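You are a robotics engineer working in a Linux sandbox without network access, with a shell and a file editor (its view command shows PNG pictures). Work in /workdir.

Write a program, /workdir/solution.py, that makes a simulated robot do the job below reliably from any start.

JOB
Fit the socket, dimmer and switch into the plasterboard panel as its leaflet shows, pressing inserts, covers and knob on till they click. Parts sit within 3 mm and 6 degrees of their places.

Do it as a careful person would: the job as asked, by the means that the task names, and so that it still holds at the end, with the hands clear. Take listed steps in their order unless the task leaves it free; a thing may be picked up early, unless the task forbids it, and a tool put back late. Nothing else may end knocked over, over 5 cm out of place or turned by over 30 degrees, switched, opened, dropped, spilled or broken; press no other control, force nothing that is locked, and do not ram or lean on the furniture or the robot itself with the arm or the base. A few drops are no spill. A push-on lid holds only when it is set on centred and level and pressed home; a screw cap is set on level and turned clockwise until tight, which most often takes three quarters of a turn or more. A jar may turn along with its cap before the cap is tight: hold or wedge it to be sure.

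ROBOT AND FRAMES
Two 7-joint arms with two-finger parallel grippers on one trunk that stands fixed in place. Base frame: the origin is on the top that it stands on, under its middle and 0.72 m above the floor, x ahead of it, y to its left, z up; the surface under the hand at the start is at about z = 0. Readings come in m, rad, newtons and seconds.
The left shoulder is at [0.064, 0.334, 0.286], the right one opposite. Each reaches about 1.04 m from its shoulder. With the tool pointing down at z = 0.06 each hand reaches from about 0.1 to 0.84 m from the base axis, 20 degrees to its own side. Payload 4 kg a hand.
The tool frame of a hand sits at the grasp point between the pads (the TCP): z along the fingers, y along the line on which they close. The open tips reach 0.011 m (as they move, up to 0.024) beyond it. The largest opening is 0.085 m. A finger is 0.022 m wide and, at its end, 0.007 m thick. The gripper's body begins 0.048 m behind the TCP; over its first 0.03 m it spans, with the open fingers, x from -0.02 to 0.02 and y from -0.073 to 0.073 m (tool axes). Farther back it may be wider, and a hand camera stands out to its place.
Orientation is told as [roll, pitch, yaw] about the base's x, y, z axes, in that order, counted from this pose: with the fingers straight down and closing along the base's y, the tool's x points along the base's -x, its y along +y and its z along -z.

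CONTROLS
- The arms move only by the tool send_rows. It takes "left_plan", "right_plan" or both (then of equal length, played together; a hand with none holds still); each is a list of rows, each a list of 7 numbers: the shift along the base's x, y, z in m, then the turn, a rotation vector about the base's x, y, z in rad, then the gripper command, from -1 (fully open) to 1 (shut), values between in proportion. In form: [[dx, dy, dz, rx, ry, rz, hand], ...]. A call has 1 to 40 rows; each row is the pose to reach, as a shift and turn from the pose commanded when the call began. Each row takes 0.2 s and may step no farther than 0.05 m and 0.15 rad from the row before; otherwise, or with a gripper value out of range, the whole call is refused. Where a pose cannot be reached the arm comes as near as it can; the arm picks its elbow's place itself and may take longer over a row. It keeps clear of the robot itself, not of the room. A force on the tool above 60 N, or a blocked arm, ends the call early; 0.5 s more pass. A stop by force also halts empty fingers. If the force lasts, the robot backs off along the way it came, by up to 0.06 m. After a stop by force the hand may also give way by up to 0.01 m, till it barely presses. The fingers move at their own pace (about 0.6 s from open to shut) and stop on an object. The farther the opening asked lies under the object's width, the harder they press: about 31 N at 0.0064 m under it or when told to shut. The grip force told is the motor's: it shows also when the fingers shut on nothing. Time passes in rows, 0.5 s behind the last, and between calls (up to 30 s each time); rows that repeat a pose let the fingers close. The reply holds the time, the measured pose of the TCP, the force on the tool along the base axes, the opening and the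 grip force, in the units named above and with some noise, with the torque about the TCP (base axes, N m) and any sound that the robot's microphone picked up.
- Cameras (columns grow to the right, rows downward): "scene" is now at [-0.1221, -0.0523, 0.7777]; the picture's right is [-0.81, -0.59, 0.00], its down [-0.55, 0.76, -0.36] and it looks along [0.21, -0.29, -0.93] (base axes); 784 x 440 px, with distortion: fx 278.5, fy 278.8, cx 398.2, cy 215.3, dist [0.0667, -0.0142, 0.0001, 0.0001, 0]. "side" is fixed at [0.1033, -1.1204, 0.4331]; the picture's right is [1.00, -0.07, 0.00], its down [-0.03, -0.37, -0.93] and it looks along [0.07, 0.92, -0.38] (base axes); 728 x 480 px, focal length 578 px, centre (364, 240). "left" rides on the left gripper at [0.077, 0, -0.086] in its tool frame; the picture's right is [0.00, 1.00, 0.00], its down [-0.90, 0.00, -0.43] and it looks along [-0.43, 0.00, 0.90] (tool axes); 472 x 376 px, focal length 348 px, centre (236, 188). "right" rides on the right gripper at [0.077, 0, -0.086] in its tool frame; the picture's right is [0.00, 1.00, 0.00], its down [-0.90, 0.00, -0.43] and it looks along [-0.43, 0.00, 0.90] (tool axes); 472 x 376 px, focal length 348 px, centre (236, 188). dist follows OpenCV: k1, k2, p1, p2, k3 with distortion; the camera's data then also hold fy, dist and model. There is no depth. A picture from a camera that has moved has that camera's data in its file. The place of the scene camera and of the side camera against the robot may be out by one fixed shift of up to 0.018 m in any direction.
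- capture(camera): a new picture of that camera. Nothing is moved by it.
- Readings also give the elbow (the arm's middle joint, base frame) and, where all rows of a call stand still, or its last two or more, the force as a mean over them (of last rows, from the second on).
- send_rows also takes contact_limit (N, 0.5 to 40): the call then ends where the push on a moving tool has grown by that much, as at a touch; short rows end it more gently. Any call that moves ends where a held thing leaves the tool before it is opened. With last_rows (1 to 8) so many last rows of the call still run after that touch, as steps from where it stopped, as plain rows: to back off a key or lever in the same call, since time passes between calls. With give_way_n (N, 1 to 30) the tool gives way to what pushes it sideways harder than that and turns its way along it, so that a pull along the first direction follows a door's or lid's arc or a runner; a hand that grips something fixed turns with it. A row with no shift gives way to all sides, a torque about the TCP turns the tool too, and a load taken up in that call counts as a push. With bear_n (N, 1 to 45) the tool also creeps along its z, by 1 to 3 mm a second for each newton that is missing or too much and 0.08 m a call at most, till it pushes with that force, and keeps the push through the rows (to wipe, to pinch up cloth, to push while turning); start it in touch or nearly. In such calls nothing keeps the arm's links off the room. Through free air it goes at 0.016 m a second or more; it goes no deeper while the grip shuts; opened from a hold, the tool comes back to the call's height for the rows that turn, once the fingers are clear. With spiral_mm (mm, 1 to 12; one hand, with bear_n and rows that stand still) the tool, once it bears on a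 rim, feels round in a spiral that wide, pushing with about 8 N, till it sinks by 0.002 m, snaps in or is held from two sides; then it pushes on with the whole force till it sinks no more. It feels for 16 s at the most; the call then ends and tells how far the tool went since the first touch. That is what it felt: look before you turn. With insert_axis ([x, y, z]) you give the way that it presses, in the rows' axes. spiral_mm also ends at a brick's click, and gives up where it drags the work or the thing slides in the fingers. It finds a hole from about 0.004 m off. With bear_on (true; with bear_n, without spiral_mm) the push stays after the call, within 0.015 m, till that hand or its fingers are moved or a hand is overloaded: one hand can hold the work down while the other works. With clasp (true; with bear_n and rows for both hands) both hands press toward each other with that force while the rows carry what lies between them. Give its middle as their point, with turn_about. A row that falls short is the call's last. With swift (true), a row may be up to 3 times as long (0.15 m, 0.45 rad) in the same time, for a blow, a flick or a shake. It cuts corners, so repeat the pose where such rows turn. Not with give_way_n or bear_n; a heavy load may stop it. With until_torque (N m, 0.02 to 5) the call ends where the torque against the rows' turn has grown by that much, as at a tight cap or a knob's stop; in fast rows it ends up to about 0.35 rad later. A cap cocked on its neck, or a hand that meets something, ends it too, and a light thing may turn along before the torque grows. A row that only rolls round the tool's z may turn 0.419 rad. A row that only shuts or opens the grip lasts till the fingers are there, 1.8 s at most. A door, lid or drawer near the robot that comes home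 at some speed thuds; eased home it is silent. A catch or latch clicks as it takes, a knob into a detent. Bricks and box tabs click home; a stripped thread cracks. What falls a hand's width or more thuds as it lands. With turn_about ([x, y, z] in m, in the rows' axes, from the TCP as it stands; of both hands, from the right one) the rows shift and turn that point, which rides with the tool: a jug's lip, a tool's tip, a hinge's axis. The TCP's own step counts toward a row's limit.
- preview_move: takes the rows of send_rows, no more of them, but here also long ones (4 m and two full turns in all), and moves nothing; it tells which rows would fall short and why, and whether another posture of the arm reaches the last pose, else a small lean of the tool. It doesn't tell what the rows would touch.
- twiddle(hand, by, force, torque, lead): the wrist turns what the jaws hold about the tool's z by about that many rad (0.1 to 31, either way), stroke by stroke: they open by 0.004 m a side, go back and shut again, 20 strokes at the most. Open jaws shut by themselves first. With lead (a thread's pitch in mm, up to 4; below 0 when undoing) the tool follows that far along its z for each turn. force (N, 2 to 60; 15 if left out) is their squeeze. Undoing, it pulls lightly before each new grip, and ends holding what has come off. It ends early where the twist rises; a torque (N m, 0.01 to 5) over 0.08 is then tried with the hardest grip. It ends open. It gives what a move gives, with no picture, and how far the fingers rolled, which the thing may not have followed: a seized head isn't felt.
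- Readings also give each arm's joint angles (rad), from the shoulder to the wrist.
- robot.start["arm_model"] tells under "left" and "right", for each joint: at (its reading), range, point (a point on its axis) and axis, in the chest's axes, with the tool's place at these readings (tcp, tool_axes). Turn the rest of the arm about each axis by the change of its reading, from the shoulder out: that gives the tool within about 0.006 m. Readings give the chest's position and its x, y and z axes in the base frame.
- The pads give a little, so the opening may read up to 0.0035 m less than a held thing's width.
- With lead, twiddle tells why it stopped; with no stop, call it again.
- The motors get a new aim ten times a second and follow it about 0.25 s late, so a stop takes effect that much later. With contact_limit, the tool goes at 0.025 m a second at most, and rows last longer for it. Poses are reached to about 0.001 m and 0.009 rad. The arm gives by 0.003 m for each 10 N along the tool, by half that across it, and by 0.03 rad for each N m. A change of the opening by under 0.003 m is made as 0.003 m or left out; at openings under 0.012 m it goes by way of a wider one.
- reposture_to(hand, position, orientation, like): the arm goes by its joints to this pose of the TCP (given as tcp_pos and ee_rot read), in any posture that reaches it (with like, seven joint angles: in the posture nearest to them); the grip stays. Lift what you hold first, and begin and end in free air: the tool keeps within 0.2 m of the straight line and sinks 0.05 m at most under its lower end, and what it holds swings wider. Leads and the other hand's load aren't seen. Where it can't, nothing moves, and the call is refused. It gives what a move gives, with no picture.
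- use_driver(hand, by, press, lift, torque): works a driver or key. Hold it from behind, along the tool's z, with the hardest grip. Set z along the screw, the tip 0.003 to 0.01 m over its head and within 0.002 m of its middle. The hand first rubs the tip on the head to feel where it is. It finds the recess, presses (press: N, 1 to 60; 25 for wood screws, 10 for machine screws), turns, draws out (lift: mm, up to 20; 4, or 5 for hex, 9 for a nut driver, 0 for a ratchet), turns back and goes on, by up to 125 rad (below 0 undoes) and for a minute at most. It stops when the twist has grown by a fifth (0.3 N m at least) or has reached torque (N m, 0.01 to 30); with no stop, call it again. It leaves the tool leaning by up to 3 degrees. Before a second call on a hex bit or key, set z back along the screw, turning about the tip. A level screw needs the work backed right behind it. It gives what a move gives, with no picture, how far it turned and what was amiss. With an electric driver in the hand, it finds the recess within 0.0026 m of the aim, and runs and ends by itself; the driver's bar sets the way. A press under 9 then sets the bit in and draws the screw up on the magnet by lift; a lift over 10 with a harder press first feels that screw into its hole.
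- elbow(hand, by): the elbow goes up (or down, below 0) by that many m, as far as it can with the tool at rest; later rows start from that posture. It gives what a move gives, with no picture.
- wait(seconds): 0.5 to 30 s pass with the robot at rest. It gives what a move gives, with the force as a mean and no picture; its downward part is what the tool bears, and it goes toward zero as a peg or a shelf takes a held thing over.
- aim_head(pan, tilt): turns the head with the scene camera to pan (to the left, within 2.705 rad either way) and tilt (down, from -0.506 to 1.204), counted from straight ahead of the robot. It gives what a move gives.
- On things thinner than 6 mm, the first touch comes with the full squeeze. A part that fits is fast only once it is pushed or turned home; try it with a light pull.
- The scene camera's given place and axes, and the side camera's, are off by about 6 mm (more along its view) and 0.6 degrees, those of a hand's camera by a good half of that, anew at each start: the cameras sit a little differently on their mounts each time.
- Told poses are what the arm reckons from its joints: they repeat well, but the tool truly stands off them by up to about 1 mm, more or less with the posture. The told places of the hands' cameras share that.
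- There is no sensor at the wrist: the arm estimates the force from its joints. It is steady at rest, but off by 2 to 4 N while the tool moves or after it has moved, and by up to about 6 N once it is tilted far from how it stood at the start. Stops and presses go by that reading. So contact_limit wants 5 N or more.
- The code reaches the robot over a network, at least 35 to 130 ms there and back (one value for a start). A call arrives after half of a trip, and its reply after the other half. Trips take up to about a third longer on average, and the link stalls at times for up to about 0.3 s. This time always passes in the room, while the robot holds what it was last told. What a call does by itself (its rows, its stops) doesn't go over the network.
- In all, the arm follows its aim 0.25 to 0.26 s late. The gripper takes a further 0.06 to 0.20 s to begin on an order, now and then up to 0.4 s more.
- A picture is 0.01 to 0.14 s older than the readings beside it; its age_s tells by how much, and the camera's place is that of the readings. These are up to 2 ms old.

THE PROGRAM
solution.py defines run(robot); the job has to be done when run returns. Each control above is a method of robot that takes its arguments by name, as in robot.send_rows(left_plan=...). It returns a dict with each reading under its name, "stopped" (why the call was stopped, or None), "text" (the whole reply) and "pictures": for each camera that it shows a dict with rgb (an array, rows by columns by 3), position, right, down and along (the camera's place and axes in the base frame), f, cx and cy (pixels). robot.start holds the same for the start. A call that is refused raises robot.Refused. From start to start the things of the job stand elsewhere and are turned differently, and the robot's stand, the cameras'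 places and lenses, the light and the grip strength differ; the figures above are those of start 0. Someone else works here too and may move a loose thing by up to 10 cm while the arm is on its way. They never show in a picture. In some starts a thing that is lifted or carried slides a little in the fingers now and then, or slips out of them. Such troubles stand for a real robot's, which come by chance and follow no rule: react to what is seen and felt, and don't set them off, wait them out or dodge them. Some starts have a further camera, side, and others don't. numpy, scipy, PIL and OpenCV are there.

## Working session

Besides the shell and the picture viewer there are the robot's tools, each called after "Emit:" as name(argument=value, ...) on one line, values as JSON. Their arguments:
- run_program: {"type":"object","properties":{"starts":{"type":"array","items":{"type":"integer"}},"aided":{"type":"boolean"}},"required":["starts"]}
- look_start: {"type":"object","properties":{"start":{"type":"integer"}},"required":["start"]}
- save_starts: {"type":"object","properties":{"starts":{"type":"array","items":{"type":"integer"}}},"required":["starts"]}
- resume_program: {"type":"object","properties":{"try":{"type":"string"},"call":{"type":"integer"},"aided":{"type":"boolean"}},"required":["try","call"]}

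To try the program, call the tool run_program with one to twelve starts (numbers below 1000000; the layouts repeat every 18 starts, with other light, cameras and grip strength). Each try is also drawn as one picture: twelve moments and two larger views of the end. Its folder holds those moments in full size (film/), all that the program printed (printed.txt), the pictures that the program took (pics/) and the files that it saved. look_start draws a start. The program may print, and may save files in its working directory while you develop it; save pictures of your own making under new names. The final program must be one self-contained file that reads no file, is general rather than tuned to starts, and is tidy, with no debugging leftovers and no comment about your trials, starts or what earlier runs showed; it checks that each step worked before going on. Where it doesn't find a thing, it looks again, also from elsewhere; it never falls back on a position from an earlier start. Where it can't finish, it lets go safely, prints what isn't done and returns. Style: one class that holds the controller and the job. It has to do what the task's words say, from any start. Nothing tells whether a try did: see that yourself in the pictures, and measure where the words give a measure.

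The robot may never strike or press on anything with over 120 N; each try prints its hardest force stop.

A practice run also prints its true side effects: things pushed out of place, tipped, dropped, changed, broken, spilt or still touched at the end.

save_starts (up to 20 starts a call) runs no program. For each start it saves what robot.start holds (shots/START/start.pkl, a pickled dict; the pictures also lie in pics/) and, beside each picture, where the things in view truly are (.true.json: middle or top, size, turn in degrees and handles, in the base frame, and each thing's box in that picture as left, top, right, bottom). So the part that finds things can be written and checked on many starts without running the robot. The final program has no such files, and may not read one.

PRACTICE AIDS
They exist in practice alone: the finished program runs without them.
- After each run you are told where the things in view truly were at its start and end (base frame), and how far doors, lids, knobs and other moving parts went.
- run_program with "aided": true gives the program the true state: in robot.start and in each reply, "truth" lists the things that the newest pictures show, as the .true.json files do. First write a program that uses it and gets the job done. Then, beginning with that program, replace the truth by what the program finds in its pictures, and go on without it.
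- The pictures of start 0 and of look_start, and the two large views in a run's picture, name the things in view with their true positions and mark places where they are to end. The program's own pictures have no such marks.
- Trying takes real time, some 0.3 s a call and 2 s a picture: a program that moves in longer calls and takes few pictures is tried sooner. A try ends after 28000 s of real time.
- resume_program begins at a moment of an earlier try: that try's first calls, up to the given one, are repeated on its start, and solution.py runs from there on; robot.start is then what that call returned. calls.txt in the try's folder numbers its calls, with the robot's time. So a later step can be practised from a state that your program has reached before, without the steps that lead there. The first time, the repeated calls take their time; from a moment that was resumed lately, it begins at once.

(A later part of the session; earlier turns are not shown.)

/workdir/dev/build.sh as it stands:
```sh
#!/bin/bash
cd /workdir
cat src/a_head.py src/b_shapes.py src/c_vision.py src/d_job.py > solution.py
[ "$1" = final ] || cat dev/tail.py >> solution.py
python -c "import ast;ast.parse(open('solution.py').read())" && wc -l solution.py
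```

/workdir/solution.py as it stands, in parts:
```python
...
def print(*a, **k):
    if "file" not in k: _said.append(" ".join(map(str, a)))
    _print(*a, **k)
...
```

```bash
cd /workdir && sed -n '1842,$p' runs/065_start201/solution.py | head -40; echo ------; cat dev/drops2.py | head -30
```

```text
DROPS, RADII, SEED = (7,8,9,10), (0.002,0.07), 11

_sight = Fitter.sight
_dropped = set()
def _drop(s, seat):
    n = len(s.fitted)
    if n in _dropped or n not in DROPS:
        return _sight(s, seat)
    _dropped.add(n)
    rng = np.random.default_rng(int(abs(s.panel[0, 3]) * 1e5) + n + SEED)
    for _ in range(30):
        r, a = rng.uniform(*RADII), rng.uniform(0, 7)
        pose = shifted(r * np.cos(a), r * np.sin(a)) @ raised(seat @ shifted(yaw=rng.uniform(-.5, .5)), s.held.form.entry + 0.02) @ np.linalg.inv(s.held.pose)
        if s.on_panel(pose[:3, 3]) and s.effort(pose, s.maps(), 0.085) < 1 and s.feasible([pose]): break
    s.travel(pose)
    L("  DROP", _name(s.held.form), _mm(s.tool() @ s.held.pose), "off", (np.linalg.inv(seat) @ s.tool() @ s.held.pose)[:3, 3] * 1000)
    s.held, s.lost, s.unchecked = None, s.aim, s.open_boxes()
    s.set_gap(FULL_OPENING)
    raise RuntimeError("dropped on purpose")
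Fitter.sight = _drop
_search = Fitter.search
def _budget(s, *a):
    if _n[0] > 1200: raise LookupError("budget of this test is used up")
    return _search(s, *a)
Fitter.search = _budget
------

_sight = Fitter.sight
_dropped = set()
def _drop(s, seat):
    n = len(s.fitted)
    if n in _dropped or n not in DROPS:
        return _sight(s, seat)
    _dropped.add(n)
    rng = np.random.default_rng(int(abs(s.panel[0, 3]) * 1e5) + n + SEED)
    for _ in range(30):
        r, a = rng.uniform(*RADII), rng.uniform(0, 7)
        pose = shifted(r * np.cos(a), r * np.sin(a)) @ raised(seat @ shifted(yaw=rng.uniform(-.5, .5)), s.held.form.entry + 0.02) @ np.linalg.inv(s.held.pose)
        if s.on_panel(pose[:3, 3]) and s.effort(pose, s.maps(), 0.085) < 1 and s.feasible([pose]): break
    s.travel(pose)
    L("  DROP", _name(s.held.form), _mm(s.tool() @ s.held.pose), "off", (np.linalg.inv(seat) @ s.tool() @ s.held.pose)[:3, 3] * 1000)
    s.held, s.lost, s.unchecked = None, s.aim, s.open_boxes()
    s.set_gap(FULL_OPENING)
    raise RuntimeError("dropped on purpose")
Fitter.sight = _drop
_search = Fitter.search
def _budget(s, *a):
    if _n[0] > 1200: raise LookupError("budget of this test is used up")
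    return _search(s, *a)
Fitter.search = _budget
```

```bash
cd /workdir && dev/build.sh && { echo; echo "DROPS, RADII, SEED = (1,4,8,9), (0.002,0.07), 23"; cat dev/drops2.py; } >> solution.py && python -c "import ast;ast.parse(open('solution.py').read())"
```

```text
1874 solution.py
```

Emit:
run_program(starts=[227,228,229,230,231,232])

```text
start 227: the program ran to its end; ended at 1701 s after 881 calls; force stops 0; side effects: none; picture: runs/075_start227/film.png
truly, at the start (base frame, m): wall box middle [0.129, -0.036, 0.024], turned -91.0 degrees; wall box middle [0.235, -0.032, 0.024], turned -100.0 degrees; wall box middle [0.425, -0.04, 0.024], turned -87.0 degrees; triple frame middle [0.413, -0.228, 0.006], turned -77.0 degrees; socket insert middle [0.413, -0.478, 0.02], turned -76.0 degrees; dimmer insert middle [0.191, -0.481, 0.028], turned -100.0 degrees; switch insert middle [0.314, -0.525, 0.02], turned -86.0 degrees; socket cover middle [0.243, 0.083, 0.007], turned -112.0 degrees; dimmer cover middle [0.173, -0.626, 0.007], turned -113.0 degrees; switch rocker middle [0.361, 0.052, 0.007], turned -62.0 degrees; dimmer knob middle [0.437, -0.563, 0.008], turned -65.0 degrees; panel leaflet middle [0.621, -0.321, 0.133], turned -88.0 degrees; wing nut middle [0.43, 0.17, 0.012], turned -120.0 degrees; worn stator middle [0.34, 0.155, 0.05], turned -90.0 degrees; wing nut middle [0.43, 0.245, 0.012], turned -70.0 degrees; new stator middle [0.24, 0.16, 0.05], turned -90.0 degrees
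truly, at the end (base frame, m): wall box middle [0.26, -0.351, 0.034], turned -90.0 degrees; wall box middle [0.259, -0.28, 0.034], turned -93.0 degrees; wall box middle [0.26, -0.209, 0.034], turned -90.0 degrees; triple frame middle [0.26, -0.279, 0.062], turned -90.0 degrees; socket insert middle [0.26, -0.209, 0.05], turned -90.0 degrees; dimmer insert middle [0.26, -0.28, 0.057], turned 179.0 degrees; switch insert middle [0.26, -0.351, 0.05], turned -90.0 degrees; socket cover middle [0.26, -0.209, 0.066], turned -90.0 degrees; dimmer cover middle [0.26, -0.28, 0.066], turned -90.0 degrees; switch rocker middle [0.26, -0.351, 0.066], turned 90.0 degrees; dimmer knob middle [0.26, -0.28, 0.082], turned -20.0 degrees; scrap tray middle [0.275, 0.545, 0.018], turned -90.0 degrees; outlet flange middle [0.405, 0.375, 0.027], turned -87.0 degrees; panel leaflet middle [0.621, -0.321, 0.133], turned -88.0 degrees; pump leaflet middle [0.649, 0.335, 0.133], turned -90.0 degrees; wing nut middle [0.43, 0.245, 0.012], turned -70.0 degrees
wall box: dropped on purpose
dimmer insert: dropped on purpose
dimmer insert: it slipped out of the fingers
dimmer insert: it slipped out of the fingers
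socket cover: it slipped out of the fingers
socket cover: it slipped out of the fingers
dimmer cover: dropped on purpose
switch rocker: dropped on purpose
switch rocker: it slipped out of the fingers

start 228: the program ran to its end; ended at 1438 s after 743 calls; force stops 0; side effects: none; picture: runs/075_start228/film.png
truly, at the start (base frame, m): wall box middle [0.143, -0.103, 0.024], turned -122.0 degrees; wall box middle [0.308, -0.041, 0.024], turned -112.0 degrees; wall box middle [0.431, -0.083, 0.024], turned -92.0 degrees; triple frame middle [0.406, -0.264, 0.006], turned -82.0 degrees; socket insert middle [0.43, -0.489, 0.02], turned -112.0 degrees; dimmer insert middle [0.143, -0.494, 0.028], turned -87.0 degrees; switch insert middle [0.301, -0.52, 0.02], turned -99.0 degrees; socket cover middle [0.144, 0.073, 0.007], turned -118.0 degrees; dimmer cover middle [0.134, -0.617, 0.007], turned -97.0 degrees; switch rocker middle [0.413, 0.039, 0.007], turned -83.0 degrees; dimmer knob middle [0.312, -0.652, 0.008], turned -84.0 degrees; worn stator middle [0.34, 0.155, 0.05], turned -90.0 degrees; wing nut middle [0.43, 0.17, 0.012], turned -120.0 degrees; panel leaflet middle [0.613, -0.261, 0.133], turned -95.0 degrees; new stator middle [0.24, 0.16, 0.05], turned -90.0 degrees; wing nut middle [0.43, 0.245, 0.012], turned -70.0 degrees
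truly, at the end (base frame, m): wall box middle [0.26, -0.28, 0.034], turned -90.0 degrees; wall box middle [0.26, -0.209, 0.034], turned -90.0 degrees; triple frame middle [0.261, -0.28, 0.062], turned -90.0 degrees; socket insert middle [0.26, -0.209, 0.05], turned -90.0 degrees; dimmer insert middle [0.26, -0.28, 0.057], turned 0.0 degrees; switch insert middle [0.26, -0.351, 0.05], turned -90.0 degrees; socket cover middle [0.26, -0.209, 0.066], turned -90.0 degrees; dimmer cover middle [0.26, -0.28, 0.066], turned 90.0 degrees; switch rocker middle [0.26, -0.351, 0.066], turned -90.0 degrees; dimmer knob middle [0.26, -0.28, 0.082], turned -84.0 degrees; scrap tray middle [0.275, 0.545, 0.018], turned -90.0 degrees; outlet flange middle [0.405, 0.375, 0.027], turned -87.0 degrees; pump leaflet middle [0.649, 0.335, 0.133], turned -90.0 degrees; wing nut middle [0.43, 0.245, 0.012], turned -70.0 degrees; panel leaflet middle [0.613, -0.261, 0.133], turned -95.0 degrees
wall box: dropped on purpose
dimmer insert: dropped on purpose
dimmer cover: dropped on purpose
switch rocker: dropped on purpose

start 229: the program ran to its end; ended at 1349 s after 702 calls; force stops 0; side effects: none; picture: runs/075_start229/film.png
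truly, at the start (base frame, m): wall box middle [0.174, -0.035, 0.024], turned -103.0 degrees; wall box middle [0.329, -0.036, 0.024], turned -92.0 degrees; wall box middle [0.452, -0.008, 0.024], turned -72.0 degrees; triple frame middle [0.375, -0.276, 0.006], turned -89.0 degrees; socket insert middle [0.407, -0.552, 0.02], turned -96.0 degrees; dimmer insert middle [0.151, -0.443, 0.028], turned -70.0 degrees; switch insert middle [0.258, -0.514, 0.02], turned -102.0 degrees; socket cover middle [0.189, 0.074, 0.007], turned -80.0 degrees; dimmer cover middle [0.143, -0.633, 0.007], turned -65.0 degrees; switch rocker middle [0.356, 0.069, 0.007], turned -61.0 degrees; dimmer knob middle [0.342, -0.63, 0.008], turned -82.0 degrees; wing nut middle [0.43, 0.17, 0.012], turned -120.0 degrees; worn stator middle [0.34, 0.155, 0.05], turned -90.0 degrees; panel leaflet middle [0.6, -0.317, 0.133], turned -95.0 degrees; wing nut middle [0.43, 0.245, 0.012], turned -70.0 degrees; pump leaflet middle [0.649, 0.335, 0.133], turned -90.0 degrees
truly, at the end (base frame, m): wall box middle [0.26, -0.351, 0.034], turned -90.0 degrees; wall box middle [0.26, -0.208, 0.034], turned -90.0 degrees; triple frame middle [0.26, -0.28, 0.062], turned -90.0 degrees; socket insert middle [0.26, -0.209, 0.05], turned -90.0 degrees; dimmer insert middle [0.26, -0.28, 0.057], turned 0.0 degrees; switch insert middle [0.26, -0.351, 0.05], turned -90.0 degrees; socket cover middle [0.26, -0.209, 0.066], turned -90.0 degrees; dimmer cover middle [0.26, -0.28, 0.066], turned -180.0 degrees; switch rocker middle [0.26, -0.351, 0.066], turned 91.0 degrees; dimmer knob middle [0.26, -0.28, 0.082], turned -40.0 degrees; scrap tray middle [0.275, 0.545, 0.018], turned -90.0 degrees; outlet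 flange middle [0.405, 0.375, 0.027], turned -87.0 degrees; panel leaflet middle [0.6, -0.317, 0.133], turned -95.0 degrees; pump leaflet middle [0.649, 0.335, 0.133], turned -90.0 degrees; wing nut middle [0.43, 0.245, 0.012], turned -70.0 degrees
wall box: it slipped out of the fingers
dimmer insert: it slipped out of the fingers
dimmer insert: it slipped out of the fingers
dimmer cover: dropped on purpose
switch rocker: dropped on purpose
switch rocker: it was not between the fingers

start 230: the program ran to its end; ended at 1661 s after 850 calls; force stops 0; side effects: none; picture: runs/075_start230/film.png
truly, at the start (base frame, m): wall box middle [0.122, -0.167, 0.024], turned -54.0 degrees; wall box middle [0.239, -0.073, 0.024], turned -101.0 degrees; wall box middle [0.407, -0.035, 0.024], turned -76.0 degrees; triple frame middle [0.383, -0.213, 0.006], turned -96.0 degrees; socket insert middle [0.484, -0.533, 0.02], turned -83.0 degrees; dimmer insert middle [0.123, -0.485, 0.028], turned -85.0 degrees; switch insert middle [0.325, -0.481, 0.02], turned -98.0 degrees; socket cover middle [0.1, -0.026, 0.007], turned -73.0 degrees; dimmer cover middle [0.181, -0.575, 0.007], turned -92.0 degrees; switch rocker middle [0.388, 0.067, 0.007], turned -118.0 degrees; dimmer knob middle [0.309, -0.605, 0.008], turned -115.0 degrees; panel leaflet middle [0.595, -0.217, 0.133], turned -94.0 degrees; worn stator middle [0.34, 0.155, 0.05], turned -90.0 degrees; wing nut middle [0.43, 0.17, 0.012], turned -120.0 degrees; new stator middle [0.24, 0.16, 0.05], turned -90.0 degrees
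truly, at the end (base frame, m): wall box middle [0.26, -0.28, 0.034], turned -178.0 degrees; wall box middle [0.26, -0.209, 0.034], turned -92.0 degrees; triple frame middle [0.26, -0.28, 0.062], turned -90.0 degrees; socket insert middle [0.26, -0.209, 0.05], turned -91.0 degrees; dimmer insert middle [0.26, -0.28, 0.057], turned 0.0 degrees; switch insert middle [0.26, -0.351, 0.05], turned -89.0 degrees; socket cover middle [0.26, -0.209, 0.066], turned -90.0 degrees; dimmer cover middle [0.26, -0.28, 0.066], turned -90.0 degrees; switch rocker middle [0.26, -0.351, 0.066], turned 90.0 degrees; dimmer knob middle [0.26, -0.28, 0.082], turned -71.0 degrees; scrap tray middle [0.275, 0.545, 0.018], turned -90.0 degrees; outlet flange middle [0.405, 0.375, 0.027], turned -87.0 degrees; pump leaflet middle [0.649, 0.335, 0.133], turned -90.0 degrees; wing nut middle [0.43, 0.245, 0.012], turned -70.0 degrees
wall box: dropped on purpose
dimmer insert: dropped on purpose
dimmer cover: dropped on purpose
switch rocker: dropped on purpose

start 231: the program ran to its end; ended at 1241 s after 694 calls; force stops 0; side effects: none; picture: runs/075_start231/film.png
truly, at the start (base frame, m): wall box middle [0.109, -0.064, 0.024], turned -97.0 degrees; wall box middle [0.287, -0.068, 0.024], turned -100.0 degrees; wall box middle [0.416, -0.037, 0.024], turned -84.0 degrees; triple frame middle [0.409, -0.351, 0.006], turned -89.0 degrees; socket insert middle [0.395, -0.585, 0.02], turned -85.0 degrees; dimmer insert middle [0.17, -0.504, 0.028], turned -83.0 degrees; switch insert middle [0.294, -0.497, 0.02], turned -107.0 degrees; socket cover middle [0.247, 0.026, 0.007], turned -54.0 degrees; dimmer cover middle [0.221, -0.596, 0.007], turned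 -88.0 degrees; switch rocker middle [0.393, 0.051, 0.007], turned -74.0 degrees; dimmer knob middle [0.315, -0.632, 0.008], turned -95.0 degrees; worn stator middle [0.34, 0.155, 0.05], turned -90.0 degrees; panel leaflet middle [0.656, -0.266, 0.133], turned -93.0 degrees; wing nut middle [0.43, 0.17, 0.012], turned -120.0 degrees; new stator middle [0.24, 0.16, 0.05], turned -90.0 degrees
truly, at the end (base frame, m): wall box middle [0.26, -0.28, 0.034], turned -91.0 degrees; wall box middle [0.26, -0.209, 0.034], turned -90.0 degrees; wall box middle [0.26, -0.351, 0.034], turned -88.0 degrees; triple frame middle [0.26, -0.28, 0.062], turned -90.0 degrees; socket insert middle [0.26, -0.209, 0.05], turned -90.0 degrees; dimmer insert middle [0.26, -0.28, 0.057], turned -90.0 degrees; switch insert middle [0.26, -0.351, 0.05], turned -90.0 degrees; socket cover middle [0.26, -0.209, 0.066], turned -90.0 degrees; dimmer cover middle [0.26, -0.28, 0.066], turned -90.0 degrees; switch rocker middle [0.26, -0.351, 0.066], turned -90.0 degrees; dimmer knob middle [0.26, -0.28, 0.082], turned -74.0 degrees; scrap tray middle [0.275, 0.545, 0.018], turned -90.0 degrees; outlet flange middle [0.405, 0.375, 0.027], turned -87.0 degrees; pump leaflet middle [0.649, 0.335, 0.133], turned -90.0 degrees; wing nut middle [0.43, 0.245, 0.012], turned -70.0 degrees
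wall box: dropped on purpose
dimmer insert: dropped on purpose
dimmer cover: dropped on purpose
switch rocker: dropped on purpose
switch rocker: it slipped out of the fingers

start 232: the program ran to its end; ended at 964 s after 566 calls; force stops 0; side effects: none; picture: runs/075_start232/film.png
truly, at the start (base frame, m): wall box middle [0.108, -0.063, 0.024], turned -84.0 degrees; wall box middle [0.274, -0.042, 0.024], turned -107.0 degrees; wall box middle [0.408, -0.056, 0.024], turned -81.0 degrees; triple frame middle [0.402, -0.233, 0.006], turned -82.0 degrees; socket insert middle [0.434, -0.559, 0.02], turned -73.0 degrees; dimmer insert middle [0.181, -0.495, 0.028], turned -118.0 degrees; switch insert middle [0.329, -0.503, 0.02], turned -104.0 degrees; socket cover middle [0.175, 0.038, 0.007], turned -101.0 degrees; dimmer cover middle [0.196, -0.601, 0.007], turned -99.0 degrees; switch rocker middle [0.31, 0.063, 0.007], turned -78.0 degrees; dimmer knob middle [0.352, -0.597, 0.008], turned -116.0 degrees; panel leaflet middle [0.628, -0.233, 0.133], turned -100.0 degrees; worn stator middle [0.34, 0.155, 0.05], turned -90.0 degrees; wing nut middle [0.43, 0.17, 0.012], turned -120.0 degrees; new stator middle [0.24, 0.16, 0.05], turned -90.0 degrees
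truly, at the end (base frame, m): wall box middle [0.26, -0.351, 0.034], turned -90.0 degrees; wall box middle [0.26, -0.28, 0.034], turned -91.0 degrees; wall box middle [0.26, -0.209, 0.034], turned -92.0 degrees; triple frame middle [0.26, -0.28, 0.062], turned -90.0 degrees; socket insert middle [0.26, -0.209, 0.05], turned -90.0 degrees; dimmer insert middle [0.26, -0.28, 0.057], turned 90.0 degrees; switch insert middle [0.26, -0.351, 0.05], turned -90.0 degrees; socket cover middle [0.26, -0.209, 0.066], turned -90.0 degrees; dimmer cover middle [0.26, -0.28, 0.066], turned -90.0 degrees; switch rocker middle [0.26, -0.351, 0.066], turned -90.0 degrees; dimmer knob middle [0.26, -0.28, 0.082], turned -94.0 degrees; scrap tray middle [0.275, 0.545, 0.018], turned -90.0 degrees; outlet flange middle [0.405, 0.375, 0.027], turned -87.0 degrees; pump leaflet middle [0.649, 0.335, 0.133], turned -90.0 degrees; wing nut middle [0.43, 0.245, 0.012], turned -70.0 degrees
wall box: dropped on purpose
dimmer insert: dropped on purpose
dimmer cover: dropped on purpose
switch rocker: dropped on purpose
```

```bash
cd /workdir && dev/build.sh final && cp -r src src_final1 && python - <<'E'
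import ast,re,collections
src=open('solution.py').read()
t=ast.parse(src)
print("long:",[i+1 for i,l in enumerate(src.splitlines()) if len(l)>100])
print("trailing:",[i+1 for i,l in enumerate(src.splitlines()) if l!=l.rstrip()])
loads=collections.Counter()
for n in ast.walk(t):
    if isinstance(n,ast.Name) and isinstance(n.ctx,ast.Load): loads[n.id]+=1
    if isinstance(n,ast.Attribute) and isinstance(n.ctx,ast.Load): loads[n.attr]+=1
for n in ast.walk(t):
    if isinstance(n,(ast.FunctionDef,ast.ClassDef)) and not loads[n.name]: print("unused def",n.name)
    if isinstance(n,(ast.Import,ast.ImportFrom)):
        for a in n.names:
            if not loads[(a.asname or a.name).split('.')[0]]: print("unused import",a.name)
    if isinstance(n,ast.Attribute) and isinstance(n.ctx,ast.Store) and not loads[n.attr]: print("unused attr",n.attr)
for n in t.body:
    if isinstance(n,ast.Assign):
        for m in ast.walk(n.targets[0]):
            if isinstance(m,ast.Name) and not loads[m.id]: print("unused global",m.id)
for f in ast.walk(t):
    if isinstance(f,ast.FunctionDef):
        l={m.id for m in ast.walk(f) if isinstance(m,ast.Name) and isinstance(m.ctx,ast.Load)}
        s={m.id for m in ast.walk(f) if isinstance(m,ast.Name) and isinstance(m.ctx,ast.Store)}|{a.arg for a in f.args.args}
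        u=s-l-{'_','self'}
        if u: print(f.name,"unused",u)
print("classes:",[n.name for n in t.body if isinstance(n,ast.ClassDef)])
print(re.findall(r"(?i).*(?:open\(|truth|aided|pickle|imwrite|trial|debug|todo|start \d|earlier run).*",src))
print([l for l in src.splitlines() if '#' in l])
E
sed -n '/def identify/,/def find/p;/def fetch/,/def shove(/p;/def recover/,/# The job/p' solution.py
```

```text
1802 solution.py
long: []
trailing: []
unused def run
unused def __init__
classes: ['Fitter']
[]
['# How far a part may be off, along and about three axes, when its edges are fitted.', "# A grasp is the tool's pose in the thing's frame.  A final plan's goal is on the panel.", '# Geometry', '# The things of the job', '# Pictures', '    # The arm', '    # Looking', '    # Planning', '    # Handling', '    # The job']
    def identify(self, views, form, guesses):
        """The fit to views that the guesses lead to, if it is better than false finds there."""
        known, fits = self.assembly() + self.loose, [thing(form, pose) for pose in guesses]
        for size, count in ((1.0, 10), (0.4, 6), (0.2, 3), (0.1, 1)):
            fits = [fit_views(views, form, fit.pose, size, known) for fit in fits]
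            fits = sorted(filter(self.possible, fits), key=lambda fit: fit.merit)[-count:]
        for fit in fits:
            if fit.merit > 25 + 40 * self.doubts(fit.pose):
                return thing(form, turned_by_marks(views, form, fit.pose))
        return None

    def study(self, form, point, guesses):
        """Looks at a point from four sides for a part that may lie anyhow; tells if it is there.

        If the point is too far off for that, the first guess stands.
        """
        angles = ((0.0, -1.8), (0.45, -0.8), (0.0, 0.6), (0.45, 1.8))
        views = [view for view in (self.look_at(point, 0.25, *angle) for angle in angles) if view]
        self.park()
        if not views:
            far = [thing(form, pose) for pose in guesses[:1] if not self.doubts(pose)]
            self.loose += far
            return bool(far)
        for view in views:
            guesses = guesses + self.new_in(view, form)
            self.mark_novelty(view)
        steps = np.arange(-0.032, 0.033, 0.004)
        likeliest, _ = most_novel(views, form, point + lattice(steps, steps))
        middles = [*(middle_of(form, pose) for pose in guesses),
                   *silhouettes(views, form, likeliest),
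                   *tracings(views, form, point, self.assembly() + self.loose)]
        part = self.identify(views, form, lookalikes(form, middles))
        if part:
            self.loose.append(part)
        return bool(part)

    def search(self, form, place):
        """Studies a place if it is on the panel, then the likeliest unknown thing round it."""
        above = place + (0, 0, BOARD_TOP + 0.01 + form.height / 2)
        seated = [raised(self.seat(), height) for height in (0.0, 0.006)]
        if self.on_panel(place) and self.study(form, above, seated):
            return
        view = self.look_at(place, 0.38)
        if view is None:
            return
        guesses = self.new_in(view, form)
        self.mark_novelty(view)
        points = place + lattice(np.arange(-0.24, 0.25, 0.008), [0.0])
        points[:, 2] = height_at(relief(self.assembly()), points) + form.height / 2
        point, share = most_novel([view], form, points)
        if guesses or share > 0.2:
            self.study(form, middle_of(form, guesses[0])[:3, 3] if guesses else point, guesses)

    def find(self, form):
    def fetch(self, part):
        """Has the other hand bring a far part nearer, going by where the working hand saw it."""
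        goals = [resting(part.form, shifted(*(spot - part.pose)[:2, 3]) @ part.pose)
                 for spot in self.free_spots(part)]
        if not goals or apart(self.shoulders[self.hand], part.pose) < EASY_REACH:
            raise RuntimeError("no way to take it was found")
        for view in filter(None, (self.look_at(part.pose[:3, 3], away) for away in (0.52, 0.44))):
            carve(self.skyline, view)
        self.park()
        self.use(next(hand for hand in HANDS if hand != self.worker))
        maps, self.lost = self.maps(part), part.pose
        self.forget(part)
        ways = holds(part.form.grips, LEANS[:9]) if standing(part.pose) else [
            way._replace(grasp=shifted(yaw=turn) @ way.grasp)
            for way in holds(part.form.tilters, STEEP_LEANS) for turn in part.form.alike]
        self.gap = min(ways[0].grip.width + 0.018, FULL_OPENING)
        tools = [[pose @ way.grasp for way in ways] for pose in (part.pose, *goals)]
        efforts = np.array([[self.effort(tool, maps, self.gap) + abs(tool[2, 0]) for tool in row]
                            for row in tools])
        costs = efforts[0] + efforts[1:]
        if costs.min() > 6:
            raise RuntimeError("the way to it is not seen to be clear")
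        goal, way = np.unravel_index(costs.argmin(), costs.shape)
        self.travel(backed(tools[0][way], HOVER))
        self.line_up(tools[0][way], shifted(z=fingertip(ways[way].grip.width)))
        self.close_on(part, ways[way])
        self.rise(0.03)
        self.put_down(goals[goal])
        self.lost = goals[goal]
        self.recover()

    def shove(self, plan):
    def recover(self):
        """Frees the hand, puts down what it holds and parks it; the working hand is next."""
        if not self.held:
            self.set_gap(self.opening() + 0.008 if self.opening() > 0.002 else self.gap)
        self.rise(max(0.16 - self.aim[2, 3], 0))
        if self.held:
            part = thing(self.held.form, self.tool() @ self.held.pose)
            maps, gap = self.maps(), self.held.hold.grip.width + 0.006
            grasp = np.linalg.inv(self.held.pose)
            spots = [self.held.origin, *self.free_spots(part)]
            self.lost = min(spots, key=lambda spot: self.effort(spot @ grasp, maps, gap))
            self.put_down(self.lost)
        self.park()
        self.use(self.worker)

    # The job
```

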